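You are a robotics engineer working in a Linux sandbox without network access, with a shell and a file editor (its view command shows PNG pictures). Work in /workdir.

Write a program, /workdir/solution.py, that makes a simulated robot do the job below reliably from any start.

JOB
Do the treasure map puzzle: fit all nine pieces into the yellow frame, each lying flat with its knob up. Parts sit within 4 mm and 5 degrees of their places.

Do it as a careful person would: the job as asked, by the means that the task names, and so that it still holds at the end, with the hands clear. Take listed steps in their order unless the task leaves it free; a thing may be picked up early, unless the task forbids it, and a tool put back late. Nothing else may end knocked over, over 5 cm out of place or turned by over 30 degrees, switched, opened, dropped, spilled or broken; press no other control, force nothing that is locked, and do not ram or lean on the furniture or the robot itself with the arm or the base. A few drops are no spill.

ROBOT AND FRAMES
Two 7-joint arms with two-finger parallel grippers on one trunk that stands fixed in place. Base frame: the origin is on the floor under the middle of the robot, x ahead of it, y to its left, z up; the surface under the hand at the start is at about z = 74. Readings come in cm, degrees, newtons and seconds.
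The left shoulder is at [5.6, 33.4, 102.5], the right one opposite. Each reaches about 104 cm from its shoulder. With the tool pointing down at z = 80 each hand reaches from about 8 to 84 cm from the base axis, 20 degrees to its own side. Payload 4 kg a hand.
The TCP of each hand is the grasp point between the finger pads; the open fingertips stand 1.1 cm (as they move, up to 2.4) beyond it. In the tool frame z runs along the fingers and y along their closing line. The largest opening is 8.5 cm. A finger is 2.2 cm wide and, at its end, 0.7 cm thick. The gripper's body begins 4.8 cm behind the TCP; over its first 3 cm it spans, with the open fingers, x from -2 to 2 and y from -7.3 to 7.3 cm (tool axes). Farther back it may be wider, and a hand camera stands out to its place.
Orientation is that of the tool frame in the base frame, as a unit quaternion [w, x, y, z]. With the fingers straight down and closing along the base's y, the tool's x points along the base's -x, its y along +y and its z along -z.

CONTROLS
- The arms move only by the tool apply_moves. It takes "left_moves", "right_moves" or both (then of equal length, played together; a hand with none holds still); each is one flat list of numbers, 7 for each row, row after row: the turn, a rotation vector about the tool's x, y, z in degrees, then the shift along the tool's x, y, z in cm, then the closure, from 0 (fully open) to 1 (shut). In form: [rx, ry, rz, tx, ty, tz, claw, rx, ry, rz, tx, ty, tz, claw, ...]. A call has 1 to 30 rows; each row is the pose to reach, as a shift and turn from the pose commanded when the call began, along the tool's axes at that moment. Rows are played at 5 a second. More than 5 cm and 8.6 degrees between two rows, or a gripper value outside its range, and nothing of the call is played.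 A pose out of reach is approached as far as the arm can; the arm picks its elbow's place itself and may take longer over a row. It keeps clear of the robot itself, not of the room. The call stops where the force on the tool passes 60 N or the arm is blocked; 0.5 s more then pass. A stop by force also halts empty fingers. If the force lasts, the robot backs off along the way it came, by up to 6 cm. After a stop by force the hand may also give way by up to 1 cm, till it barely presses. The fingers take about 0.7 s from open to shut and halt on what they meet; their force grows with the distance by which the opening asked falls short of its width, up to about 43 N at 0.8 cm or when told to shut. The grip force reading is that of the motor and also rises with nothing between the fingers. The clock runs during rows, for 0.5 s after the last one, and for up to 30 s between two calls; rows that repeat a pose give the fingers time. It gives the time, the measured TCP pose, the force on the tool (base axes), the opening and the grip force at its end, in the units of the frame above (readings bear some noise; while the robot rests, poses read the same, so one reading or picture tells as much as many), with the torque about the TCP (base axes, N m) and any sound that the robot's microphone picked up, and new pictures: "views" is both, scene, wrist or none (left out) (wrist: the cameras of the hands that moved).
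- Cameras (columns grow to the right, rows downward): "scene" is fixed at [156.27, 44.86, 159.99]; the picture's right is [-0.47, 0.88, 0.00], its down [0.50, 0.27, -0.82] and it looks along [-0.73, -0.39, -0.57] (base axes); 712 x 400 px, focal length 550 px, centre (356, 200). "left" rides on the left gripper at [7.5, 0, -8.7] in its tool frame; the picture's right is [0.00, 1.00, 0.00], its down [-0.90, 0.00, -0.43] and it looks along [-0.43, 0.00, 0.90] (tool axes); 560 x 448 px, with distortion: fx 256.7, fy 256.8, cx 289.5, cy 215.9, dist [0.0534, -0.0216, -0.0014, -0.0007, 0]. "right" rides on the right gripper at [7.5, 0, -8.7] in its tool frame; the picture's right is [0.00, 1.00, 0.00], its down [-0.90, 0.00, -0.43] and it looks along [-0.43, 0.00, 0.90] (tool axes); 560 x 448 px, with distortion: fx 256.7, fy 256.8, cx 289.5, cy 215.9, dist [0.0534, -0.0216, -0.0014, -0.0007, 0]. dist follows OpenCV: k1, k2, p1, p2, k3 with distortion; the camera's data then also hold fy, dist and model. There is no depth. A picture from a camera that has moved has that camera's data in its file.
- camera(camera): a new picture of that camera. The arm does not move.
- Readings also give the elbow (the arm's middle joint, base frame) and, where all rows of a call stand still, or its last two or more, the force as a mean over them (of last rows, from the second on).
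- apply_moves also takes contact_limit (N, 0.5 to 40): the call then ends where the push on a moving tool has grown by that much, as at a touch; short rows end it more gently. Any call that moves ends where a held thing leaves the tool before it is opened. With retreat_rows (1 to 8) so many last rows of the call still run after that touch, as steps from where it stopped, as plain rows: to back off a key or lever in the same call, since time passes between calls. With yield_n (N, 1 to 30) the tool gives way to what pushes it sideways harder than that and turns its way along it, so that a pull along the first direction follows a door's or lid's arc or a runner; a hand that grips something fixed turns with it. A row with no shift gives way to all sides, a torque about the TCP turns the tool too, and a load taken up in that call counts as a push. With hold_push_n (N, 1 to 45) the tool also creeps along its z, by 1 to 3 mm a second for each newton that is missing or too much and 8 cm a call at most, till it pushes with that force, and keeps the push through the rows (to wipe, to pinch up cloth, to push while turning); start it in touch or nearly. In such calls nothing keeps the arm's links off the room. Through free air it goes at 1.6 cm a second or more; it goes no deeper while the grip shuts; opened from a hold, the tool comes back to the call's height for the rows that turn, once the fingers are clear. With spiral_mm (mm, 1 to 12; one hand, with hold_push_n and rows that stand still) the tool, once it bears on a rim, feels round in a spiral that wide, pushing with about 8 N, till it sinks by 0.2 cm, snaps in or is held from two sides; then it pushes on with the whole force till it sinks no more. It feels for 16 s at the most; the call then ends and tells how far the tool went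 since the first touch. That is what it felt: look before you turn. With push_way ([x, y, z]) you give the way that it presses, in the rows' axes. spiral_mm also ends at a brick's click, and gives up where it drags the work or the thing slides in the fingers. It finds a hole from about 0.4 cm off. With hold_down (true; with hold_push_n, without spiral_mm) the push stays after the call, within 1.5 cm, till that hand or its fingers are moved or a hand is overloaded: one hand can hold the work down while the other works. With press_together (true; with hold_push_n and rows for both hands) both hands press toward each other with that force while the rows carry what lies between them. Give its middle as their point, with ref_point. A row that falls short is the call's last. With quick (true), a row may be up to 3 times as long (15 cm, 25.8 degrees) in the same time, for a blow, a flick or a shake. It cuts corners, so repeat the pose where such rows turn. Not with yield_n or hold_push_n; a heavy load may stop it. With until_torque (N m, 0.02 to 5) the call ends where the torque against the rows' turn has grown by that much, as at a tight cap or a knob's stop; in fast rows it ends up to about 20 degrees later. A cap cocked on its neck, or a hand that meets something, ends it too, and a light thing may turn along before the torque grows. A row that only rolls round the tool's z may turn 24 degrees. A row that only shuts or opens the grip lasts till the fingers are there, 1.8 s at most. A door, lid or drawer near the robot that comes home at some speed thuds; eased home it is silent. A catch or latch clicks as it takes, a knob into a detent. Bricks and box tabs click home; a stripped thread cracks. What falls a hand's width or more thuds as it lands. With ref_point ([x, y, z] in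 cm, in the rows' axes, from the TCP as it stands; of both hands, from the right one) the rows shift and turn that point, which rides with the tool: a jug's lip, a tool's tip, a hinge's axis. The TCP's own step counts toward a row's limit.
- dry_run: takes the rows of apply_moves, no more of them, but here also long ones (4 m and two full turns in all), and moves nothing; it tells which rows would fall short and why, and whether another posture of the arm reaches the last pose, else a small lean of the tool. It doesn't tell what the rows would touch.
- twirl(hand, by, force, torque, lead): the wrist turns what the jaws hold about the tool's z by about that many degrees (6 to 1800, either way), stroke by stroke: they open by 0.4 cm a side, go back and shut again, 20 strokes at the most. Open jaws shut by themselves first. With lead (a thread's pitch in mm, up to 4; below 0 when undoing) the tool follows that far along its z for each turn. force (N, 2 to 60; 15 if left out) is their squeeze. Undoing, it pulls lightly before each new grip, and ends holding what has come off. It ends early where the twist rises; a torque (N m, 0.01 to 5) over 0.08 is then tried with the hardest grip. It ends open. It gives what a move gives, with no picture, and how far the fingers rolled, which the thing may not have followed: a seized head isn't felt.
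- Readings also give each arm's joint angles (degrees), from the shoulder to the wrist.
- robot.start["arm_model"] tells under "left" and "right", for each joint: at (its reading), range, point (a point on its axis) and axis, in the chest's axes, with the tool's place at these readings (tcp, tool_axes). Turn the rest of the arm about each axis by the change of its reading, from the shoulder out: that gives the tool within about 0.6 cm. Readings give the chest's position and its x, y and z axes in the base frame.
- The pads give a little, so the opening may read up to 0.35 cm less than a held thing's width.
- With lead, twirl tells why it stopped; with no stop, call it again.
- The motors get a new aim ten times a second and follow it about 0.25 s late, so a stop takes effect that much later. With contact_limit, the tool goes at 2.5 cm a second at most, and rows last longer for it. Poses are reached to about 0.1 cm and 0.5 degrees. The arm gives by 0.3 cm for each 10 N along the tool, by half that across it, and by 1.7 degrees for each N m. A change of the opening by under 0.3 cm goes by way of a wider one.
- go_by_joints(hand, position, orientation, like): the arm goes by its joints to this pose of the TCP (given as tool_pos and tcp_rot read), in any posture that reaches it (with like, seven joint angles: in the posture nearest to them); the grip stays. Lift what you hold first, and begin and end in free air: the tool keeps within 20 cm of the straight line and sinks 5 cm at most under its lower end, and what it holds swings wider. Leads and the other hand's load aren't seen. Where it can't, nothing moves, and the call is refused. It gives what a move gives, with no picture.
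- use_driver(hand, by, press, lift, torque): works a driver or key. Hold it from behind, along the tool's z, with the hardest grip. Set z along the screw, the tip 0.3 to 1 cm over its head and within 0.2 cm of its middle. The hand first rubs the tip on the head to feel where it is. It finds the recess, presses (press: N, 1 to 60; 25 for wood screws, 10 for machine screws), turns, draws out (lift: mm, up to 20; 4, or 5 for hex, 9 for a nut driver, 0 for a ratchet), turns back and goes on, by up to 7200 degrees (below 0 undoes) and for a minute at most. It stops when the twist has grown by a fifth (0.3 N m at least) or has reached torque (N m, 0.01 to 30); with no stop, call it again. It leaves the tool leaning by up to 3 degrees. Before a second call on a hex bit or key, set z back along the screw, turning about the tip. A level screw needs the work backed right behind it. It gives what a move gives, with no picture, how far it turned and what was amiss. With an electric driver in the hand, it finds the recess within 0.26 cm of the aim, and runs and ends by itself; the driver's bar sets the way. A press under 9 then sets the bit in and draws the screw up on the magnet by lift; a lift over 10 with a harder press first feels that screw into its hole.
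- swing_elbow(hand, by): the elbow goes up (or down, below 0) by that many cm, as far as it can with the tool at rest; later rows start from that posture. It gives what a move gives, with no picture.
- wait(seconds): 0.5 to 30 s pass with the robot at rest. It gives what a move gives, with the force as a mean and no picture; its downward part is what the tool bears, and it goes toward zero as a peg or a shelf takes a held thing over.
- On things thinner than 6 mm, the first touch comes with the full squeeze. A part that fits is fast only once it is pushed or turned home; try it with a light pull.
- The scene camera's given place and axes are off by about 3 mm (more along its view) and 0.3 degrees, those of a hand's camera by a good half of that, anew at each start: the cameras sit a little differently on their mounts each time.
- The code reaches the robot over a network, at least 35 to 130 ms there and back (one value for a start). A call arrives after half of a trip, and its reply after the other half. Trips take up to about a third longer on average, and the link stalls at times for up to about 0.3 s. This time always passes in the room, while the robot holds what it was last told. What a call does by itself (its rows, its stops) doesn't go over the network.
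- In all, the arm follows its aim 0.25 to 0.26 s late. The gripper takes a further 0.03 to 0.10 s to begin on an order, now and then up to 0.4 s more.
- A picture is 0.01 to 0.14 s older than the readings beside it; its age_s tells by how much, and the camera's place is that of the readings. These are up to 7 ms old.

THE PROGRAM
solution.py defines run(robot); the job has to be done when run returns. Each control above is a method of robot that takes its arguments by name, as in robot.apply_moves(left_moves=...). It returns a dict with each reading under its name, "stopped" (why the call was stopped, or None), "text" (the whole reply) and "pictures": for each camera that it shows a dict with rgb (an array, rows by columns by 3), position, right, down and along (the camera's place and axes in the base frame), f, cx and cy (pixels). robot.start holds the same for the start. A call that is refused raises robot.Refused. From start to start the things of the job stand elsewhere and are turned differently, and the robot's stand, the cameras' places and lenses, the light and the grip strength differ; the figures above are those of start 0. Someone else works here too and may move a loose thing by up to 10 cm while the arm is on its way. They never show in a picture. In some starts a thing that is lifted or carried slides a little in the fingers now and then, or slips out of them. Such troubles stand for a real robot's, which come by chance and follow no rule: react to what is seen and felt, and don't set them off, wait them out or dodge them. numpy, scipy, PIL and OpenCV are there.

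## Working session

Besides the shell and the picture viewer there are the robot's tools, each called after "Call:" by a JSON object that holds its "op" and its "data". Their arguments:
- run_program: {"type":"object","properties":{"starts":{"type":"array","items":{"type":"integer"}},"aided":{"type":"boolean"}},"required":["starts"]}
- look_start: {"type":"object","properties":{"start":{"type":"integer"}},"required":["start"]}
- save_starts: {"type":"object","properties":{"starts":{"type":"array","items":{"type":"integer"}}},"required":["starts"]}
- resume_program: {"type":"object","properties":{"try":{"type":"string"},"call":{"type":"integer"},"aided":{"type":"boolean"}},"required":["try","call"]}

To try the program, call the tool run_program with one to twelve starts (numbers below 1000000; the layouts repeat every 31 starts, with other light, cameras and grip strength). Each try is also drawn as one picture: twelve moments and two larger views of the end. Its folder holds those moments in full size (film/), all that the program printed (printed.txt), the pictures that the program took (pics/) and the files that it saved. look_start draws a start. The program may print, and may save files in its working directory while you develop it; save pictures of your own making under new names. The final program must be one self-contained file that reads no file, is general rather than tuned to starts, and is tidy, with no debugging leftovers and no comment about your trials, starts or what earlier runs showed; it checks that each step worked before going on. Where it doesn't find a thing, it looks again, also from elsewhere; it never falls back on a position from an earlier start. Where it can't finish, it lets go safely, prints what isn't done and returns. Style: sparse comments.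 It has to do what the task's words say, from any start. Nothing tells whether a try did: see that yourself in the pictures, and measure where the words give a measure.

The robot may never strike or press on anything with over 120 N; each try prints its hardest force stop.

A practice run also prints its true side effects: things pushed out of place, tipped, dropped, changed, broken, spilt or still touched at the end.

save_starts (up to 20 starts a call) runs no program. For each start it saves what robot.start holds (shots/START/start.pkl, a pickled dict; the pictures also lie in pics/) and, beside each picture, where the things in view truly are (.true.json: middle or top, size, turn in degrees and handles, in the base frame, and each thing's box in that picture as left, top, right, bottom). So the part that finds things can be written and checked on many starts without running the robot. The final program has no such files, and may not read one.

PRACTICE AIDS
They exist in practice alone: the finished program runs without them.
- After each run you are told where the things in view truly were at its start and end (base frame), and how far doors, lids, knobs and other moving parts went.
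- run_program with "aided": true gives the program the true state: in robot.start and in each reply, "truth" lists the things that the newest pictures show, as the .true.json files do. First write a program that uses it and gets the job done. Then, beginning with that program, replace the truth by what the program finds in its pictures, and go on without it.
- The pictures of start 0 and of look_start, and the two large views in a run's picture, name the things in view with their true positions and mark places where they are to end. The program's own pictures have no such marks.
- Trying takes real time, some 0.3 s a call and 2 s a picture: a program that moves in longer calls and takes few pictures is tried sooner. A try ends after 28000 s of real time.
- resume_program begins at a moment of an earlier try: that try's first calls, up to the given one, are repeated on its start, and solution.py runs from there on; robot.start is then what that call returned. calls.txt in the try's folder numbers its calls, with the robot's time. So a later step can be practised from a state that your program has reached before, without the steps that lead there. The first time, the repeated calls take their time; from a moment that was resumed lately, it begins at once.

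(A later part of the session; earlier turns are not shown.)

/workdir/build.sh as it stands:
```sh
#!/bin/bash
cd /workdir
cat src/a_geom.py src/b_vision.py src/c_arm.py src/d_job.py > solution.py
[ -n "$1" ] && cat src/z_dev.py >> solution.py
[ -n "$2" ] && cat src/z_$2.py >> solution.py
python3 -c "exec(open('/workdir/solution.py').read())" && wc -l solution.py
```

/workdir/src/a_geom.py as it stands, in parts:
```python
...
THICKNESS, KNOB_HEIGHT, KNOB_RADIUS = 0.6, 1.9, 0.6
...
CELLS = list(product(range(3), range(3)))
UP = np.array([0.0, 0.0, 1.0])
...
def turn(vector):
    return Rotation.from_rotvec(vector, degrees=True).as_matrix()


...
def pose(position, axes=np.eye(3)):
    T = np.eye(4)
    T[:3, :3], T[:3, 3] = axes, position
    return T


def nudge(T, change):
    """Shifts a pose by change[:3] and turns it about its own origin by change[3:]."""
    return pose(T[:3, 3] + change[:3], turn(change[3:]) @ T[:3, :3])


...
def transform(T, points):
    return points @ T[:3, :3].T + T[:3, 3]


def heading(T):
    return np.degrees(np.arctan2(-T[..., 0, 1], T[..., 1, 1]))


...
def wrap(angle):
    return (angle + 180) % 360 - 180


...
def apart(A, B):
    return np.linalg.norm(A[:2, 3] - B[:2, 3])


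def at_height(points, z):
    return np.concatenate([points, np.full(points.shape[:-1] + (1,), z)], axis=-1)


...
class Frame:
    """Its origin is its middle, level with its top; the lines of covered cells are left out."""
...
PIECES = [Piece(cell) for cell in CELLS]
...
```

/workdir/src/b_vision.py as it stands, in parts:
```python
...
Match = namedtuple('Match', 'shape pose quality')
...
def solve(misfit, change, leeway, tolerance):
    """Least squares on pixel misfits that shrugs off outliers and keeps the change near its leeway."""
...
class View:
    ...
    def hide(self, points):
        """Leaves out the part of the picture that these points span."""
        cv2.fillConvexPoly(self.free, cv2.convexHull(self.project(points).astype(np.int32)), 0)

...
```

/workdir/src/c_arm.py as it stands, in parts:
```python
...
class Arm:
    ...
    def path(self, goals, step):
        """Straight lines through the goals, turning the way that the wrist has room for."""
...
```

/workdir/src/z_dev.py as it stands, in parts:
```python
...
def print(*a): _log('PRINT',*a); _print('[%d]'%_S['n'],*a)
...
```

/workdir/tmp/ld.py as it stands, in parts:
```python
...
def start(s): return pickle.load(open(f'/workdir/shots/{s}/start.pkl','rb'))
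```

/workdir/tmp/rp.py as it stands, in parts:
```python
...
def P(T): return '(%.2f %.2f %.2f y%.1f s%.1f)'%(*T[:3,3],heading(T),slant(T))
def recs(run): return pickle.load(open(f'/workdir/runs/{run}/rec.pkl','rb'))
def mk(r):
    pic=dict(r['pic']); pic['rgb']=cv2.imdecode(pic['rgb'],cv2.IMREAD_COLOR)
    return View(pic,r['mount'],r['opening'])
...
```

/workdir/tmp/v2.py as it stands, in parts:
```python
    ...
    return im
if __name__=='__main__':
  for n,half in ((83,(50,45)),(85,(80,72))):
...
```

Call:
{"op": "run_program", "data": {"starts": [4,11,1,7,10,12,13,22], "aided": true}}

```text
start 4: the program ran to its end; ended at 359 s after 133 calls; force stops 0; side effects: none; picture: runs/010_start4/film.png
truly, at the start (base frame, cm): puzzle frame middle [57.4, -22.0, 74.7], turned -90.0 degrees; puzzle piece middle [50.3, -46.9, 76.0], turned 12.0 degrees; puzzle piece middle [61.4, -2.7, 76.0], turned -122.0 degrees; puzzle piece middle [51.1, -3.4, 76.0], turned 93.0 degrees; puzzle piece middle [59.5, -61.0, 76.0], turned 134.0 degrees; puzzle piece middle [60.7, -52.1, 76.0], turned -180.0 degrees; puzzle piece middle [60.4, 7.2, 76.0], turned 53.0 degrees; puzzle piece middle [60.7, -41.0, 76.0], turned -65.0 degrees; puzzle piece middle [50.7, 18.1, 76.0], turned -167.0 degrees; puzzle piece middle [51.0, 7.0, 76.0], turned -147.0 degrees; puzzle tray middle [55.6, 7.0, 74.7], turned -87.0 degrees; spare puzzle tray middle [55.8, -50.2, 74.7], turned -90.0 degrees; sponge middle [77.0, 15.0, 75.6]
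truly, at the end (base frame, cm): puzzle frame middle [57.4, -22.0, 74.7], turned -90.0 degrees; puzzle piece middle [53.0, -16.3, 75.9], turned -89.0 degrees; puzzle piece middle [53.4, -21.8, 75.9], turned -90.0 degrees; puzzle piece middle [52.7, -27.6, 75.9], turned -91.0 degrees; puzzle piece middle [57.5, -15.8, 75.9], turned -90.0 degrees; puzzle piece middle [57.2, -21.9, 75.9], turned -90.0 degrees; puzzle piece middle [57.3, -28.0, 75.9], turned -90.0 degrees; puzzle piece middle [62.1, -16.3, 75.9], turned -90.0 degrees; puzzle piece middle [61.4, -21.9, 75.9], turned -91.0 degrees; puzzle piece middle [62.0, -27.5, 75.9], turned -90.0 degrees; spare puzzle tray middle [55.8, -50.2, 74.7], turned -90.0 degrees
truly, parts that move: game box lid turns from 0 (shut) to 150 (open) degrees: -0 at the start, -0 to -0 on the way, -0 at the end
[43] Setback: the piece of row 1, column 2 does not lie as it did
[133] All nine pieces are fitted.
[133] worst of 9 xy 0.22 z 0.05 yaw 1.0 tilt 0
[133] sim 359 real 459 cpu 27 wiggles {0.12: 4} slid 0

start 11: the program ran to its end; ended at 366 s after 136 calls; force stops 0; side effects: none; picture: runs/010_start11/film.png
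truly, at the start (base frame, cm): puzzle frame middle [62.7, -0.8, 74.7], turned -80.0 degrees; puzzle piece middle [59.0, -44.8, 76.0], turned -175.0 degrees; puzzle piece middle [66.3, 19.0, 76.0], turned -128.0 degrees; puzzle piece middle [55.6, 20.6, 76.0], turned -156.0 degrees; puzzle piece middle [57.1, -24.6, 76.0], turned -30.0 degrees; puzzle piece middle [58.7, -36.8, 76.0], turned 11.0 degrees; puzzle piece middle [66.4, 29.0, 76.0], turned 47.0 degrees; puzzle piece middle [67.2, -27.6, 76.0], turned 92.0 degrees; puzzle piece middle [62.4, 39.3, 76.0], turned 147.0 degrees; puzzle piece middle [57.1, 29.8, 76.0], turned -153.0 degrees; spare puzzle tray middle [61.9, -34.0, 74.7], turned -90.0 degrees; puzzle tray middle [61.6, 29.3, 74.7], turned -93.0 degrees
truly, at the end (base frame, cm): puzzle frame middle [62.7, -0.8, 74.7], turned -80.0 degrees; puzzle piece middle [57.2, 4.0, 75.9], turned -80.0 degrees; puzzle piece middle [58.7, -1.4, 75.9], turned -80.0 degrees; puzzle piece middle [59.0, -7.1, 75.9], turned -80.0 degrees; puzzle piece middle [61.6, 5.2, 75.9], turned -80.0 degrees; puzzle piece middle [62.5, -0.8, 75.9], turned -80.0 degrees; puzzle piece middle [63.5, -6.8, 75.9], turned -80.0 degrees; puzzle piece middle [66.3, 5.5, 75.9], turned -80.0 degrees; puzzle piece middle [66.6, 0.0, 75.9], turned -80.0 degrees; puzzle piece middle [68.1, -5.4, 75.9], turned -80.0 degrees; spare puzzle tray middle [61.9, -34.0, 74.7], turned -90.0 degrees; puzzle tray middle [61.6, 29.3, 74.7], turned -93.0 degrees
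truly, parts that move: game box lid turns from 0 (shut) to 150 (open) degrees: -0 at the start, -0 to -0 on the way, -0 at the end
[43] Setback: the piece slipped out of the fingers
[136] All nine pieces are fitted.
[136] worst of 9 xy 0.19 z 0.05 yaw 0.0 tilt 0
[136] sim 366 real 491 cpu 28 wiggles {0.12: 5} slid 3

start 1: the program ran to its end; ended at 386 s after 142 calls; force stops 0; side effects: none; picture: runs/010_start1/film.png
truly, at the start (base frame, cm): puzzle frame middle [65.3, 0.6, 74.7], turned 2.0 degrees; puzzle piece middle [56.8, -13.6, 75.3], turned 24.0 degrees; puzzle piece middle [71.1, 18.3, 76.0], turned -13.0 degrees; puzzle piece middle [61.7, 19.5, 76.0], turned 89.0 degrees; puzzle piece middle [60.5, -43.6, 76.0], turned 141.0 degrees; puzzle piece middle [70.4, -43.4, 76.0], turned -115.0 degrees; puzzle piece middle [71.6, 29.4, 76.0], turned 49.0 degrees; puzzle piece middle [65.3, -22.9, 76.0], turned 177.0 degrees; puzzle piece middle [67.1, 39.6, 76.0], turned 149.0 degrees; puzzle piece middle [62.2, 29.9, 76.0], turned -151.0 degrees; spare puzzle tray middle [65.6, -32.5, 74.7], turned -88.0 degrees; puzzle tray middle [66.8, 29.6, 74.7], turned -91.0 degrees
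truly, at the end (base frame, cm): puzzle frame middle [65.3, 0.7, 74.7], turned 2.0 degrees; puzzle piece middle [59.7, -4.1, 75.9], turned 2.0 degrees; puzzle piece middle [65.2, -3.6, 75.9], turned 1.0 degrees; puzzle piece middle [70.9, -3.9, 75.9], turned 2.0 degrees; puzzle piece middle [59.2, 0.5, 75.9], turned 1.0 degrees; puzzle piece middle [65.3, 0.3, 75.9], turned 1.0 degrees; puzzle piece middle [71.3, 0.6, 75.9], turned 2.0 degrees; puzzle piece middle [59.7, 5.1, 75.9], turned 2.0 degrees; puzzle piece middle [65.2, 4.6, 75.9], turned 2.0 degrees; puzzle piece middle [70.7, 5.3, 75.9], turned 1.0 degrees; spare puzzle tray middle [65.6, -32.5, 74.7], turned -88.0 degrees; puzzle tray middle [66.8, 29.6, 74.7], turned -91.0 degrees
truly, parts that move: game box lid turns from 0 (shut) to 150 (open) degrees: -0 at the start, -0 to -0 on the way, -0 at the end
[32] Setback: the fingers missed the knob
[142] All nine pieces are fitted.
[142] worst of 9 xy 0.19 z 0.05 yaw 1.0 tilt 0
[142] sim 386 real 488 cpu 29 wiggles {0.12: 5} slid 0

start 7: the program ran to its end; ended at 365 s after 139 calls; force stops 0; side effects: none; picture: runs/010_start7/film.png
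truly, at the start (base frame, cm): puzzle frame middle [68.1, -13.5, 74.7], turned -96.0 degrees; puzzle piece middle [65.3, -44.5, 76.0], turned -49.0 degrees; puzzle piece middle [74.9, 9.3, 76.0], turned -122.0 degrees; puzzle piece middle [64.7, 8.7, 76.0], turned 93.0 degrees; puzzle piece middle [61.5, -34.5, 76.0], turned -29.0 degrees; puzzle piece middle [70.1, -55.0, 76.0], turned -48.0 degrees; puzzle piece middle [74.9, 29.2, 76.0], turned 172.0 degrees; puzzle piece middle [71.2, -34.5, 76.0], turned -64.0 degrees; puzzle piece middle [63.7, 30.0, 76.0], turned -163.0 degrees; puzzle piece middle [64.5, 19.1, 76.0], turned -147.0 degrees; spare puzzle tray middle [66.5, -43.8, 74.7], turned -89.0 degrees; puzzle tray middle [69.1, 19.0, 74.7], turned -87.0 degrees
truly, at the end (base frame, cm): puzzle frame middle [68.3, -13.5, 74.7], turned -96.0 degrees; puzzle piece middle [64.3, -7.4, 75.9], turned -96.0 degrees; puzzle piece middle [64.2, -12.9, 75.9], turned -96.0 degrees; puzzle piece middle [63.1, -18.6, 75.9], turned -96.0 degrees; puzzle piece middle [69.0, -7.4, 75.9], turned -96.0 degrees; puzzle piece middle [68.1, -13.4, 75.9], turned -95.0 degrees; puzzle piece middle [67.5, -19.6, 75.9], turned -96.0 degrees; puzzle piece middle [73.5, -8.4, 75.9], turned -96.0 degrees; puzzle piece middle [72.3, -13.8, 75.9], turned -96.0 degrees; puzzle piece middle [72.3, -19.5, 75.9], turned -96.0 degrees; spare puzzle tray middle [66.5, -43.8, 74.7], turned -89.0 degrees
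truly, parts that move: game box lid turns from 0 (shut) to 150 (open) degrees: -0 at the start, -0 to -0 on the way, -0 at the end
[139] All nine pieces are fitted.
[139] worst of 9 xy 0.14 z 0.05 yaw 1.0 tilt 0
[139] sim 365 real 461 cpu 25 wiggles {0.12: 5} slid 1

start 10: the program ran to its end; ended at 380 s after 143 calls; force stops 0; side effects: none; picture: runs/010_start10/film.png
truly, at the start (base frame, cm): puzzle frame middle [62.2, -18.3, 74.7], turned -1.0 degrees; puzzle piece middle [57.2, -48.7, 76.0], turned -2.0 degrees; puzzle piece middle [65.1, 2.1, 76.0], turned 88.0 degrees; puzzle piece middle [57.2, 2.4, 76.0], turned 92.0 degrees; puzzle piece middle [65.2, -57.9, 76.0], turned 40.0 degrees; puzzle piece middle [66.6, -49.0, 76.0], turned 178.0 degrees; puzzle piece middle [66.6, 12.8, 76.0], turned 52.0 degrees; puzzle piece middle [58.2, -38.7, 76.0], turned -156.0 degrees; puzzle piece middle [61.6, 22.8, 76.0], turned 152.0 degrees; puzzle piece middle [57.2, 12.8, 76.0], turned -148.0 degrees; puzzle tray middle [61.8, 12.7, 74.7], turned -88.0 degrees; sponge middle [82.0, 20.0, 75.6]; spare puzzle tray middle [61.8, -46.9, 74.7], turned -92.0 degrees; tumbler middle [83.0, -5.0, 78.6], turned -90.0 degrees
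truly, at the end (base frame, cm): puzzle frame middle [61.8, -18.4, 74.7], turned 0.0 degrees; puzzle piece middle [56.1, -22.9, 75.9], turned 0.0 degrees; puzzle piece middle [61.6, -22.6, 75.9], turned 0.0 degrees; puzzle piece middle [67.3, -23.2, 75.9], turned 0.0 degrees; puzzle piece middle [55.7, -18.3, 75.9], turned 0.0 degrees; puzzle piece middle [61.7, -18.7, 75.9], turned -1.0 degrees; puzzle piece middle [67.8, -18.8, 75.9], turned -1.0 degrees; puzzle piece middle [56.2, -13.7, 75.9], turned 0.0 degrees; puzzle piece middle [61.7, -14.4, 75.9], turned -1.0 degrees; puzzle piece middle [67.4, -14.0, 75.9], turned 0.0 degrees; spare puzzle tray middle [61.8, -46.9, 74.7], turned -92.0 degrees
truly, parts that move: game box lid turns from 0 (shut) to 150 (open) degrees: -0 at the start, -0 to -0 on the way, -0 at the end
[60] Setback: the piece of row 2, column 3 does not lie as it did
[143] All nine pieces are fitted.
[143] worst of 9 xy 0.16 z 0.05 yaw 1.0 tilt 0
[143] sim 380 real 496 cpu 28 wiggles {0.12: 6, 0.2: 1, 0.3: 1} slid 4

start 12: the program ran to its end; ended at 338 s after 129 calls; force stops 0; side effects: none; picture: runs/010_start12/film.png
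truly, at the start (base frame, cm): puzzle frame middle [63.3, -6.3, 74.7], turned -87.0 degrees; puzzle piece middle [70.0, -45.8, 76.0], turned 74.0 degrees; puzzle piece middle [68.9, 12.8, 76.0], turned -127.0 degrees; puzzle piece middle [58.6, 13.0, 76.0], turned 88.0 degrees; puzzle piece middle [60.7, -46.2, 76.0], turned -178.0 degrees; puzzle piece middle [67.9, -37.5, 76.0], turned 180.0 degrees; puzzle piece middle [68.7, 22.7, 76.0], turned 48.0 degrees; puzzle piece middle [58.4, -35.6, 76.0], turned 19.0 degrees; puzzle piece middle [60.0, 34.2, 76.0], turned -87.0 degrees; puzzle piece middle [59.3, 23.3, 76.0], turned -152.0 degrees; puzzle tray middle [63.9, 22.9, 74.7], turned -92.0 degrees; spare puzzle tray middle [63.0, -35.5, 74.7], turned -90.0 degrees; sponge middle [82.0, 30.0, 75.6]; tumbler middle [83.0, 5.0, 78.6], turned -90.0 degrees
truly, at the end (base frame, cm): puzzle frame middle [63.3, -6.3, 74.7], turned -87.0 degrees; puzzle piece middle [58.5, -0.8, 75.9], turned -87.0 degrees; puzzle piece middle [59.2, -6.3, 75.9], turned -88.0 degrees; puzzle piece middle [58.8, -12.1, 75.9], turned -88.0 degrees; puzzle piece middle [63.1, -0.2, 75.9], turned -87.0 degrees; puzzle piece middle [63.0, -6.3, 75.9], turned -88.0 degrees; puzzle piece middle [63.3, -12.4, 75.9], turned -87.0 degrees; puzzle piece middle [67.7, -0.5, 75.9], turned -87.0 degrees; puzzle piece middle [67.3, -6.1, 75.9], turned -88.0 degrees; puzzle piece middle [68.1, -11.7, 75.9], turned -87.0 degrees; spare puzzle tray middle [63.0, -35.5, 74.7], turned -90.0 degrees
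truly, parts that move: game box lid turns from 0 (shut) to 150 (open) degrees: -0 at the start, -0 to -0 on the way, -0 at the end
[129] All nine pieces are fitted.
[129] worst of 9 xy 0.13 z 0.05 yaw 1.0 tilt 0
[129] sim 338 real 435 cpu 24 wiggles {0.12: 6} slid 1

start 13: the program ran to its end; ended at 318 s after 123 calls; force stops 0; side effects: none; picture: runs/010_start13/film.png
truly, at the start (base frame, cm): puzzle frame middle [69.0, -23.6, 74.7], turned -89.0 degrees; puzzle piece middle [62.0, -55.8, 76.0], turned 4.0 degrees; puzzle piece middle [75.6, -1.0, 76.0], turned -97.0 degrees; puzzle piece middle [64.3, -1.1, 76.0], turned 94.0 degrees; puzzle piece middle [60.3, -46.3, 76.0], turned -74.0 degrees; puzzle piece middle [72.8, -63.5, 76.0], turned 14.0 degrees; puzzle piece middle [73.4, 9.7, 76.0], turned 54.0 degrees; puzzle piece middle [70.5, -43.9, 76.0], turned -61.0 degrees; puzzle piece middle [67.2, 20.9, 76.0], turned 2.0 degrees; puzzle piece middle [64.0, 9.3, 76.0], turned -146.0 degrees; spare puzzle tray middle [66.3, -53.4, 74.7], turned -86.0 degrees; puzzle tray middle [68.5, 9.4, 74.7], turned -86.0 degrees
truly, at the end (base frame, cm): puzzle frame middle [69.0, -23.6, 74.7], turned -89.0 degrees; puzzle piece middle [64.4, -18.0, 75.9], turned -89.0 degrees; puzzle piece middle [64.9, -23.6, 75.9], turned -89.0 degrees; puzzle piece middle [64.4, -29.3, 75.9], turned -89.0 degrees; puzzle piece middle [69.0, -17.5, 75.9], turned -89.0 degrees; puzzle piece middle [68.8, -23.6, 75.9], turned -89.0 degrees; puzzle piece middle [69.0, -29.7, 75.9], turned -89.0 degrees; puzzle piece middle [73.5, -18.0, 75.9], turned -89.0 degrees; puzzle piece middle [73.0, -23.5, 75.9], turned -89.0 degrees; puzzle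 piece middle [73.7, -29.0, 75.9], turned -89.0 degrees; spare puzzle tray middle [66.3, -53.4, 74.7], turned -86.0 degrees
truly, parts that move: game box lid turns from 0 (shut) to 150 (open) degrees: -0 at the start, -0 to -0 on the way, -0 at the end
[123] All nine pieces are fitted.
[123] worst of 9 xy 0.17 z 0.05 yaw 0.0 tilt 0
[123] sim 318 real 397 cpu 24 wiggles {0.12: 3} slid 0

start 22: the program ran to its end; ended at 319 s after 124 calls; force stops 0; side effects: none; picture: runs/010_start22/film.png
truly, at the start (base frame, cm): puzzle frame middle [59.8, -0.5, 74.7], turned -95.0 degrees; puzzle piece middle [60.3, -41.1, 76.0], turned -63.0 degrees; puzzle piece middle [68.5, 20.3, 76.0], turned -124.0 degrees; puzzle piece middle [58.3, 19.9, 76.0], turned 91.0 degrees; puzzle piece middle [55.5, -20.8, 76.0], turned -30.0 degrees; puzzle piece middle [55.9, -31.4, 76.0], turned 0.0 degrees; puzzle piece middle [67.9, 30.2, 76.0], turned 51.0 degrees; puzzle piece middle [65.6, -21.8, 76.0], turned 19.0 degrees; puzzle piece middle [63.0, 40.2, 76.0], turned 151.0 degrees; puzzle piece middle [58.5, 30.3, 76.0], turned -149.0 degrees; puzzle tray middle [63.0, 30.1, 74.7], turned -89.0 degrees; spare puzzle tray middle [60.2, -30.2, 74.7], turned -90.0 degrees; sponge middle [82.0, 35.0, 75.6]
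truly, at the end (base frame, cm): puzzle frame middle [59.8, -0.5, 74.7], turned -95.0 degrees; puzzle piece middle [55.7, 5.6, 75.9], turned -95.0 degrees; puzzle piece middle [55.7, 0.0, 75.9], turned -95.0 degrees; puzzle piece middle [54.6, -5.6, 75.9], turned -95.0 degrees; puzzle piece middle [60.3, 5.6, 75.9], turned -95.0 degrees; puzzle piece middle [59.6, -0.4, 75.9], turned -95.0 degrees; puzzle piece middle [59.0, -6.5, 75.9], turned -95.0 degrees; puzzle piece middle [64.9, 4.6, 75.9], turned -95.0 degrees; puzzle piece middle [63.8, -0.8, 75.9], turned -95.0 degrees; puzzle piece middle [63.8, -6.4, 75.9], turned -95.0 degrees; spare puzzle tray middle [60.2, -30.2, 74.7], turned -90.0 degrees; puzzle tray middle [63.0, 30.1, 74.7], turned -89.0 degrees
truly, parts that move: game box lid turns from 0 (shut) to 150 (open) degrees: -0 at the start, -0 to -0 on the way, -0 at the end
[124] All nine pieces are fitted.
[124] worst of 9 xy 0.11 z 0.05 yaw 0.0 tilt 0
[124] sim 319 real 412 cpu 24 wiggles {0.12: 4} slid 0
```

```bash
cd /workdir && cat > tmp/show.sh <<'EOF'
awk -v a=$2 -v b=$3 '{n=substr($1,2)+0; if(n>=a&&n<=b)print}' /workdir/runs/$1/log.txt | cut -c1-250
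EOF
n=$(grep "WIGGLE 0.3" runs/010_start10/log.txt | sed 's/^\[\([0-9]*\).*/\1/'); bash tmp/show.sh 010_start10 $((n-9)) $((n+9)) | grep -v frame; echo; bash tmp/show.sh 010_start1 28 38 | grep -v -e frame -e 'r 12'; echo; for s in 4 11; do grep -E "picked|PIECE" runs/010_start$s/log.txt | awk '/PIECE/{side=$6} /picked/{sub(/.* j /,""); print "  ",side,$0}' | head -5; done; grep -h SLID runs/010_*/log.txt runs/009_*/log.txt | cut -c1-250; ./build.sh dev drop
```

```text
[41 127s]    lower touched True tips 75.41 F [-0.6, -0.6, 0.1]
[43 130s]    picked w 1.19 (64.91 -58.05 75.40 y39.5 s0.0) grip err [-0.04  0.05 -0.05 -0.1  -0.04  0.09] j [-42.0, 52.4, -26.7, 86.9, 29.5, 27.6, -1.3]
[45 135s]    sight q firm 0.63 level 0.59 tilt 0.54 moved [ 0.05 -0.05 -0.   -0.    0.    0.03] to slot [ 0.03 -0.16  4.03  0.14 -0.03  0.2 ] (55.91 -18.39 79.35 y-0.7 s0.1) TRUE(56.02 -18.49 78.67 y-1.0 s0.0) tilt 0
[46 138s]    sight q firm 0.62 level 0.58 tilt 0.57 moved [ 0.   -0.   -0.    0.   -0.   -0.04] to slot [ 0.18 -0.02  1.21  0.14 -0.04  0.29] (56.04 -18.25 76.53 y-0.7 s0.1) TRUE(56.12 -18.29 75.87 y-1.0 s0.0) tilt 1
[47 140s]    lower touched True tips 76.73 F [-0.7, 0.4, 0.6] err [ 0.22 -0.    1.21  0.14 -0.04  0.29]
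[48 144s]    WIGGLE 0.12 [-0.04 -0.1   0.64 -0.2   0.29 -0.57]
[49 147s]    WIGGLE 0.2 [ 0.    0.02  0.62  0.23 -0.22  0.07]
[50 151s]    WIGGLE 0.3 [-0.05 -0.03  0.61 -0.14  0.06 -0.01]
[52 153s]    sight q firm 0.63 level 0.62 tilt 0.55 moved [ 0.    0.03  0.   -0.    0.   -0.72] to slot [ 0.38  0.15  4.05 -0.01  0.13 -0.92] (56.02 -18.18 79.37 y-1.6 s0.1) TRUE(56.02 -18.18 78.77 y-2.0 s0.0) tilt 0
[53 156s]    sight SLID q firm 0.59 level 0.61 tilt 0.54 moved [-0.05 -0.03 -0.35 -0.01  0.03  0.39] to slot [-0.1   0.06  0.73 -0.11  0.02  0.48] (55.50 -18.27 76.05 y-0.3 s0.1) TRUE(55.62 -18.29 75.77 y-1.0 s0.0) tilt 2
[55 159s]    lower touched True tips 76.13 F [-0.3, 0.6, 0.4] err [-0.05 -0.08  0.26 -0.2   0.16 -0.02]
[56 163s]    WIGGLE 0.12 [-0.03  0.11  0.24  0.06 -0.32  0.18]
[58 166s]    lower touched True tips 75.33 F [-0.7, 0.2, 0.9]
[59 168s]    sits 3 True q 0.84 [-0.02  0.11 -0.01  0.27] (55.60 -18.22 75.31 y-0.4 s0.0) TRUE(55.62 -18.29 75.27 y-0.0 s0.0) tilt 0
[59 168s] == PIECE 5 right cost 0.3 tilt 20 twist 0 -29 stretch 66 55 goal (68.11 -18.76 75.32 y-0.7 s0.0)

[29 102s] recognise r 1.6 [ 60.68 -43.85  75.47] 3:0.91 5:0.53
[29 102s]       3 (60.69 -43.66 75.47 y140.9 s0.0) TRUE(60.63 -43.72 75.37 y141.0 s0.0) tilt 0
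[30 107s]    lower touched True tips 74.71 F [0.6, 0.0, 0.6]
[32 110s] PRINT Setback: the fingers missed the knob
[37 124s] recognise r 20 [ 60.91 -43.02  75.4 ] 6:0.94 3:0.92 2:0.53 5:0.48 5:0.48 2:0.41 6:0.39
[37 124s]       6 (65.75 -22.82 75.45 y177.1 s0.0) TRUE(65.64 -23.04 75.37 y177.0 s0.0) tilt 0
[37 124s]       3 (70.68 -42.44 75.48 y148.3 s0.0) TRUE(70.55 -42.50 75.37 y148.0 s0.0) tilt 0
[37 124s] == PIECE 3 right cost 3.2 tilt 20 twist 82 -106 stretch 65 67 goal (59.03 0.47 75.32 y1.8 s0.0)
[38 132s] recognise r 1.6 [ 70.68 -42.44  75.48] 3:0.90 5:0.50
[38 132s]       3 (70.56 -42.50 75.54 y148.1 s0.0) TRUE(70.55 -42.50 75.37 y148.0 s0.0) tilt 0

   right [-27.4, 44.0, -11.9, 101.6, 28.5, 16.6, -25.6]
   right [-19.2, 47.1, 3.0, 91.9, 23.3, 27.5, -59.8]
   right [34.7, 58.1, -25.5, 71.9, 47.4, 42.9, -58.3]
   right [5.3, 68.3, -55.6, 70.2, 48.0, 49.1, 20.6]
   right [2.0, 55.7, -39.5, 88.1, 44.5, 31.8, -5.1]
   right [-27.8, 47.7, -18.6, 94.3, -9.6, 36.6, 88.9]
   right [-10.2, 44.4, -11.3, 100.4, -21.5, 31.9, 90.4]
   right [49.7, 64.8, 20.9, 53.8, -25.0, 40.0, 8.6]
   left [32.9, 48.8, 26.1, 93.3, -26.9, 24.5, -2.0]
   left [38.4, 59.0, 47.9, 82.7, -30.5, 44.8, -47.4]
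[53 156s]    sight SLID q firm 0.59 level 0.61 tilt 0.54 moved [-0.05 -0.03 -0.35 -0.01  0.03  0.39] to slot [-0.1   0.06  0.73 -0.11  0.02  0.48] (55.50 -18.27 76.05 y-0.3 s0.1) TRUE(55.62 -18.29 75.77 y-1.0 s0.0) tilt 2
[83 234s]    sight SLID q firm 0.62 level 0.72 tilt 0.57 moved [-0.14  0.25  0.1  -0.02  0.   -0.54] to slot [-0.21  0.55  4.42 -0.18 -0.14 -0.2 ] (61.67 -13.27 79.74 y-1.1 s0.2) TRUE(61.73 -13.54 79.67 y-1.0 s0.0) tilt 0
[97 266s]    sight SLID q firm 0.81 level 0.83 tilt 0.69 moved [-0.01  0.19 -0.19  0.    0.   -0.43] to slot [-0.13  0.23  3.9  -0.02 -0.17 -0.31] (67.60 -22.93 79.22 y-1.2 s0.2) TRUE(67.61 -23.11 79.47 y-1.0 s0.0) tilt 0
[135 359s]    sight SLID q firm 0.76 level 0.78 tilt 0.62 moved [ 0.25 -0.14 -0.01 -0.01  0.    2.29] to slot [ 0.14 -0.12  3.94  0.36 -0.07  2.62] (68.03 -14.16 79.26 y2.0 s0.4) TRUE(67.94 -14.00 79.27 y2.0 s0.0) tilt 0
[22 84s]    sight SLID q firm 0.42 level 0.60 tilt 0.55 moved [-0.14 -0.06  0.19 -0.01  0.01  3.69] to slot [-0.37  0.01  4.25 -0.19 -0.08  3.71] (62.14 -0.79 79.57 y-76.1 s0.2) TRUE(62.19 -0.70 79.47 y-76.0 s0.0) tilt 1
[65 188s]    sight SLID q firm 0.59 level 0.76 tilt 0.63 moved [-0.05  0.31 -0.01 -0.02 -0.   -0.26] to slot [-0.16  0.23  3.98 -0.02  0.24 -0.15] (63.35 -6.41 79.30 y-80.2 s0.2) TRUE(63.42 -6.71 79.37 y-80.0 s0.0) tilt 0
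[76 216s]    sight SLID q firm 0.82 level 0.77 tilt 0.61 moved [0.11 0.23 0.   0.01 0.02 0.22] to slot [ 0.34  0.41  4.1  -0.21 -0.08  0.16] (67.35 0.67 79.42 y-79.9 s0.2) TRUE(67.46 0.56 79.47 y-80.0 s0.0) tilt 1
[94 248s]    sight SLID q firm 0.65 level 0.77 tilt 0.64 moved [-0.03  0.31 -0.1   0.    0.    0.38] to slot [-0.    0.25  4.05  0.16  0.29  0.46] (58.77 -12.10 79.37 y-86.6 s0.3) TRUE(58.82 -12.32 79.47 y-87.0 s0.0) tilt 0
[128 333s]    sight SLID q firm 0.68 level 0.74 tilt 0.59 moved [-0.24 -0.05 -0.19 -0.    0.01 -0.17] to slot [ 0.06 -0.07  3.85 -0.12 -0.28 -0.07] (67.27 -19.63 79.17 y-95.9 s0.3) TRUE(67.59 -19.71 79.37 y-96.0 s0.0) tilt 0
[66 175s]    sight SLID q firm 0.80 level 0.70 tilt 0.56 moved [-0.18 -0.17 -0.   -0.02  0.01  0.03] to slot [-0.31  0.07  4.13 -0.02 -0.08  0.16] (68.64 -15.69 79.45 y-95.0 s0.1) TRUE(68.75 -15.56 79.47 y-95.0 s0.0) tilt 0
[74 209s]    sight SLID q firm 0.80 level 0.70 tilt 0.55 moved [-0.18 -0.26 -0.   -0.01 -0.01 -0.21] to slot [ 0.02 -0.29  4.11  0.17  0.31 -0.17] (59.78 -16.96 79.43 y-176.8 s0.4) TRUE(59.89 -16.81 79.47 y-177.0 s0.0) tilt 0
[86 239s]    sight SLID q firm 0.78 level 0.72 tilt 0.61 moved [-0.21 -0.16 -0.   -0.    0.01 -0.18] to slot [-0.32 -0.19  3.98  0.47 -0.23 -0.32] (59.35 -12.25 79.30 y-176.9 s0.5) TRUE(59.48 -12.12 79.37 y-177.0 s0.0) tilt 0
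1033 solution.py
```

```bash
cd /workdir/tmp && cat > u8.py <<'EOF'
from rp import *
import os
def fit(self, shape, start, leeway, reaches, inset0, ileeway):
    def misfit(change):
        return self.misfit(trace, nudge(start, change[:6])) - (inset0+change[6]) * (trace.points[:, 2] == 0)
    change, leeway = np.zeros(7), np.append(np.repeat(leeway, (2, 1, 2, 1)), ileeway)
    for reach in reaches:
        trace = self.trace(shape, nudge(start, change[:6]), reach)
        change = solve(misfit, change, leeway, reach / 4)
    tolerance = max(0.6, 0.045 * self.focal[0] / abs(self.camera[2, 3] - start[2, 3]))
    agreement = np.zeros(len(shape.edges))
    agreement[trace.found] = np.exp(-0.5 * (misfit(change) / tolerance) ** 2)
    shares = [agreement @ facing / max(trace.seen @ facing, 15) for facing in shape.edges[:, 3:5].T ** 2]
    return Match(shape, nudge(start, change[:6]), min(shares)),change[6]+inset0
if __name__=='__main__':
  A=[]
  for run in sorted(os.listdir('/workdir/runs')):
    if not os.path.exists(f'/workdir/runs/{run}/rec.pkl') or run<'009': continue
    B=[]
    for r in recs(run):
        if r['by']!='sight': continue
        k=r['held'][0]; tr=r['truth'][k]
        if tr[1]>1: continue
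        v=mk(r); T=max([f for f in r['fits'] if f[0]==k],key=lambda f:f[2])[1]
        T=pose([*(T[:2,3]),tr[0][2,3]+.03],turn(heading(T)*UP))
        m,i=fit(v,PIECES[k],T,(.4,0,.3,2),(5,3,2),0,3)
        m2,_=fit(v,PIECES[k],T,(.4,1,.3,2),(5,3,2),0,0)
        m3,i3=fit(v,PIECES[k],T,(.4,1,.3,2),(5,3,2),0,3)
        B.append((i,m.quality,m2.pose[2,3]-T[2,3],m2.quality,m3.pose[2,3]-T[2,3],i3,k))
    B=np.array(B); print(run,len(B),B.mean(0)[:6],B.std(0)[:6]); A+=list(B)
  A=np.array(A); print(np.percentile(A[:,:6],[0,1,5,25,50,75,95,99,100],axis=0))
  for k in range(9): print(k,A[A[:,6]==k].mean(0)[:6],A[A[:,6]==k].std(0)[:6])
EOF
python3 u8.py
```

```text
009_start1 16 [ 0.27  0.8  -0.07  0.79  0.06  0.42] [0.35 0.08 0.13 0.05 0.09 0.29]
009_start19 18 [ 0.38  0.84 -0.1   0.81  0.07  0.57] [0.33 0.06 0.1  0.05 0.09 0.32]
009_start2 18 [ 0.4   0.86 -0.09  0.83  0.09  0.63] [0.2  0.05 0.08 0.06 0.09 0.28]
009_start3 18 [ 0.4   0.81 -0.1   0.78  0.04  0.54] [0.36 0.08 0.12 0.07 0.11 0.26]
009_start4 18 [ 0.27  0.83 -0.05  0.8   0.1   0.49] [0.33 0.07 0.09 0.07 0.06 0.31]
009_start9 16 [ 0.47  0.8  -0.13  0.77  0.06  0.65] [0.24 0.06 0.08 0.06 0.06 0.24]
010_start1 18 [ 0.27  0.8  -0.06  0.79  0.07  0.44] [0.31 0.08 0.13 0.07 0.09 0.31]
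010_start10 19 [ 0.47  0.83 -0.09  0.82  0.07  0.62] [0.32 0.07 0.14 0.06 0.11 0.16]
010_start11 18 [ 0.39  0.83 -0.09  0.8   0.09  0.64] [0.27 0.05 0.08 0.03 0.05 0.28]
010_start12 18 [ 0.22  0.82 -0.03  0.8   0.09  0.48] [0.32 0.06 0.1  0.06 0.1  0.31]
010_start13 18 [ 0.27  0.83 -0.06  0.8   0.11  0.58] [0.29 0.06 0.11 0.05 0.08 0.35]
010_start22 18 [ 0.37  0.83 -0.05  0.8   0.1   0.57] [0.19 0.07 0.08 0.06 0.09 0.26]
010_start4 18 [ 0.25  0.83 -0.06  0.8   0.1   0.59] [0.3  0.08 0.09 0.07 0.06 0.26]
010_start7 18 [ 0.36  0.82 -0.08  0.8   0.11  0.66] [0.25 0.06 0.12 0.05 0.1  0.33]
[[-0.44  0.61 -0.44  0.59 -0.25 -0.45]
 [-0.35  0.64 -0.31  0.66 -0.14 -0.04]
 [-0.15  0.7  -0.25  0.69 -0.07  0.06]
 [ 0.13  0.78 -0.14  0.76  0.03  0.32]
 [ 0.33  0.83 -0.08  0.8   0.08  0.63]
 [ 0.58  0.87 -0.    0.84  0.15  0.8 ]
 [ 0.81  0.93  0.09  0.89  0.22  0.95]
 [ 0.95  0.96  0.19  0.94  0.28  1.07]
 [ 1.11  0.98  0.28  0.98  0.32  1.12]]
0 [ 0.52  0.82 -0.12  0.78  0.07  0.69] [0.22 0.04 0.07 0.04 0.06 0.25]
1 [ 0.65  0.82 -0.17  0.76  0.08  0.87] [0.15 0.06 0.06 0.05 0.07 0.14]
2 [ 0.61  0.9  -0.19  0.85 -0.02  0.56] [0.24 0.04 0.1  0.05 0.08 0.24]
3 [ 0.3   0.82 -0.06  0.8   0.11  0.59] [0.23 0.06 0.07 0.05 0.06 0.23]
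4 [0.06 0.75 0.06 0.75 0.19 0.45] [0.26 0.05 0.09 0.05 0.06 0.3 ]
5 [ 0.23  0.82 -0.07  0.8   0.04  0.34] [0.3  0.06 0.09 0.06 0.06 0.36]
6 [ 0.31  0.86 -0.06  0.84  0.1   0.59] [0.17 0.05 0.06 0.05 0.07 0.24]
7 [0.09 0.78 0.03 0.78 0.16 0.57] [0.23 0.08 0.06 0.06 0.06 0.25]
8 [ 0.32  0.85 -0.08  0.84  0.03  0.42] [0.24 0.04 0.06 0.03 0.08 0.26]
```

```bash
cd /workdir/tmp && cat > u9.py <<'EOF'
from u8 import *
import pickle
cfgs=[(0,.4),(.3,.2),(.3,.12),(.2,.15)]
Q={}
for run in sorted(os.listdir('/workdir/runs')):
    if not os.path.exists(f'/workdir/runs/{run}/rec.pkl') or run<'010': continue
    for r in recs(run):
        v=mk(r); best={}
        for k,T,q in r['fits']:
            if q>best.get(k,(0,))[0]: best[k]=(q,T)
        for k,(q,T) in best.items():
            tr=r['truth'].get(k)
            if not(tr and apart(tr[0],T)<.8 and abs(wrap(heading(T)-heading(tr[0])))<4): continue
            if k=='F':
                sh=Frame([CELLS[i] for i in r['seated']]); lee=(.4,.2,.5,1)
                if r['by']=='insert': continue
                if r['held']: v.hide(transform(best[r['held'][0]][1], np.vstack([at_height(1.04 * PIECES[r['held'][0]].outline, z) for z in (0, -THICKNESS)])))
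            else: sh=PIECES[k]; lee=(.3,.5,.3,4) if r['by'] in('search','pick') else (.6,.6,.7,5) if r['held'] else (.3,.1,.3,3)
            if k!='F': v=mk(r)
            for c in cfgs:
                m,i=fit(v,sh,pose([*T[:2,3],tr[0][2,3]+.03*(k!='F')],turn(heading(T)*UP)),lee,(5,3,2),*c)
                Q.setdefault((r['by'],k=='F',c),[]).append((m.quality,m.pose[2,3]-tr[0][2,3],i))
for k in sorted(Q):
    A=np.array(Q[k]); print(k,len(A),'q',np.percentile(A[:,0],[0,5,50]),'dz',np.percentile(A[:,1],[0,5,50,95,100]),'i %.2f'%A[:,2].mean())
EOF
python3 u9.py
```

```text
('calibrate', True, (0, 0.4)) 16 q [0.88 0.89 0.92] dz [-0.31 -0.29 -0.04  0.26  0.43] i 0.09
('calibrate', True, (0.2, 0.15)) 16 q [0.87 0.87 0.91] dz [-0.3  -0.29 -0.04  0.27  0.43] i 0.17
('calibrate', True, (0.3, 0.12)) 16 q [0.84 0.85 0.9 ] dz [-0.29 -0.28 -0.03  0.28  0.43] i 0.26
('calibrate', True, (0.3, 0.2)) 16 q [0.86 0.86 0.91] dz [-0.3  -0.29 -0.03  0.28  0.43] i 0.22
('find_frame', True, (0, 0.4)) 12 q [0.92 0.93 0.94] dz [-0.27 -0.27 -0.04  0.09  0.21] i 0.12
('find_frame', True, (0.2, 0.15)) 12 q [0.93 0.93 0.94] dz [-0.27 -0.27 -0.04  0.1   0.21] i 0.18
('find_frame', True, (0.3, 0.12)) 12 q [0.92 0.92 0.92] dz [-0.26 -0.26 -0.03  0.1   0.21] i 0.26
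('find_frame', True, (0.3, 0.2)) 12 q [0.92 0.92 0.93] dz [-0.27 -0.27 -0.03  0.1   0.21] i 0.22
('insert', False, (0, 0.4)) 72 q [0.58 0.68 0.82] dz [0.01 0.02 0.02 0.03 0.03] i 0.09
('insert', False, (0.2, 0.15)) 72 q [0.65 0.73 0.85] dz [0.02 0.02 0.03 0.04 0.05] i 0.20
('insert', False, (0.3, 0.12)) 72 q [0.66 0.73 0.86] dz [0.02 0.03 0.04 0.05 0.05] i 0.30
('insert', False, (0.3, 0.2)) 72 q [0.66 0.73 0.86] dz [0.02 0.03 0.04 0.05 0.05] i 0.29
('inspect', False, (0, 0.4)) 72 q [0.79 0.81 0.87] dz [0.01 0.02 0.02 0.03 0.04] i 0.16
('inspect', False, (0.2, 0.15)) 72 q [0.79 0.83 0.88] dz [0.01 0.01 0.03 0.04 0.05] i 0.21
('inspect', False, (0.3, 0.12)) 72 q [0.8  0.85 0.89] dz [0.01 0.02 0.04 0.05 0.05] i 0.30
('inspect', False, (0.3, 0.2)) 72 q [0.8  0.86 0.89] dz [0.01 0.02 0.04 0.05 0.05] i 0.30
('inspect', True, (0, 0.4)) 8 q [0.91 0.91 0.92] dz [-0.02 -0.02 -0.    0.01  0.01] i 0.07
('inspect', True, (0.2, 0.15)) 8 q [0.88 0.89 0.91] dz [-0.01 -0.01  0.    0.01  0.01] i 0.16
('inspect', True, (0.3, 0.12)) 8 q [0.82 0.84 0.89] dz [-0.01 -0.01  0.01  0.02  0.02] i 0.25
('inspect', True, (0.3, 0.2)) 8 q [0.86 0.87 0.91] dz [-0.01 -0.01  0.01  0.01  0.02] i 0.20
('pick', False, (0, 0.4)) 75 q [0.65 0.71 0.86] dz [-0.23 -0.07  0.07  0.2   0.25] i 0.02
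('pick', False, (0.2, 0.15)) 75 q [0.64 0.76 0.86] dz [-0.21 -0.01  0.14  0.26  0.31] i 0.20
('pick', False, (0.3, 0.12)) 75 q [0.64 0.74 0.85] dz [-0.16  0.03  0.18  0.31  0.35] i 0.30
('pick', False, (0.3, 0.2)) 75 q [0.64 0.76 0.86] dz [-0.15  0.02  0.17  0.3   0.34] i 0.29
('search', False, (0, 0.4)) 85 q [0.74 0.86 0.91] dz [-0.13 -0.06  0.05  0.17  0.21] i 0.01
('search', False, (0.2, 0.15)) 85 q [0.74 0.81 0.9 ] dz [-0.11 -0.02  0.14  0.26  0.3 ] i 0.18
('search', False, (0.3, 0.12)) 85 q [0.67 0.77 0.88] dz [-0.11  0.04  0.19  0.3   0.34] i 0.28
('search', False, (0.3, 0.2)) 85 q [0.69 0.79 0.89] dz [-0.1   0.03  0.17  0.29  0.32] i 0.26
('sight', False, (0, 0.4)) 146 q [0.65 0.7  0.81] dz [-0.24 -0.17 -0.03  0.13  0.29] i 0.02
('sight', False, (0.2, 0.15)) 146 q [0.65 0.72 0.82] dz [-0.21 -0.13  0.02  0.17  0.32] i 0.20
('sight', False, (0.3, 0.12)) 146 q [0.68 0.72 0.83] dz [-0.17 -0.1   0.04  0.19  0.34] i 0.30
('sight', False, (0.3, 0.2)) 146 q [0.68 0.72 0.83] dz [-0.17 -0.1   0.04  0.19  0.35] i 0.30
('sight', True, (0, 0.4)) 146 q [0.64 0.73 0.86] dz [-0.04 -0.02  0.03  0.07  0.11] i 0.01
('sight', True, (0.2, 0.15)) 146 q [0.58 0.68 0.84] dz [-0.03 -0.    0.04  0.09  0.11] i 0.18
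('sight', True, (0.3, 0.12)) 146 q [0.57 0.65 0.82] dz [-0.02 -0.    0.05  0.09  0.12] i 0.28
('sight', True, (0.3, 0.2)) 146 q [0.56 0.67 0.83] dz [-0.03 -0.    0.04  0.09  0.12] i 0.26
```

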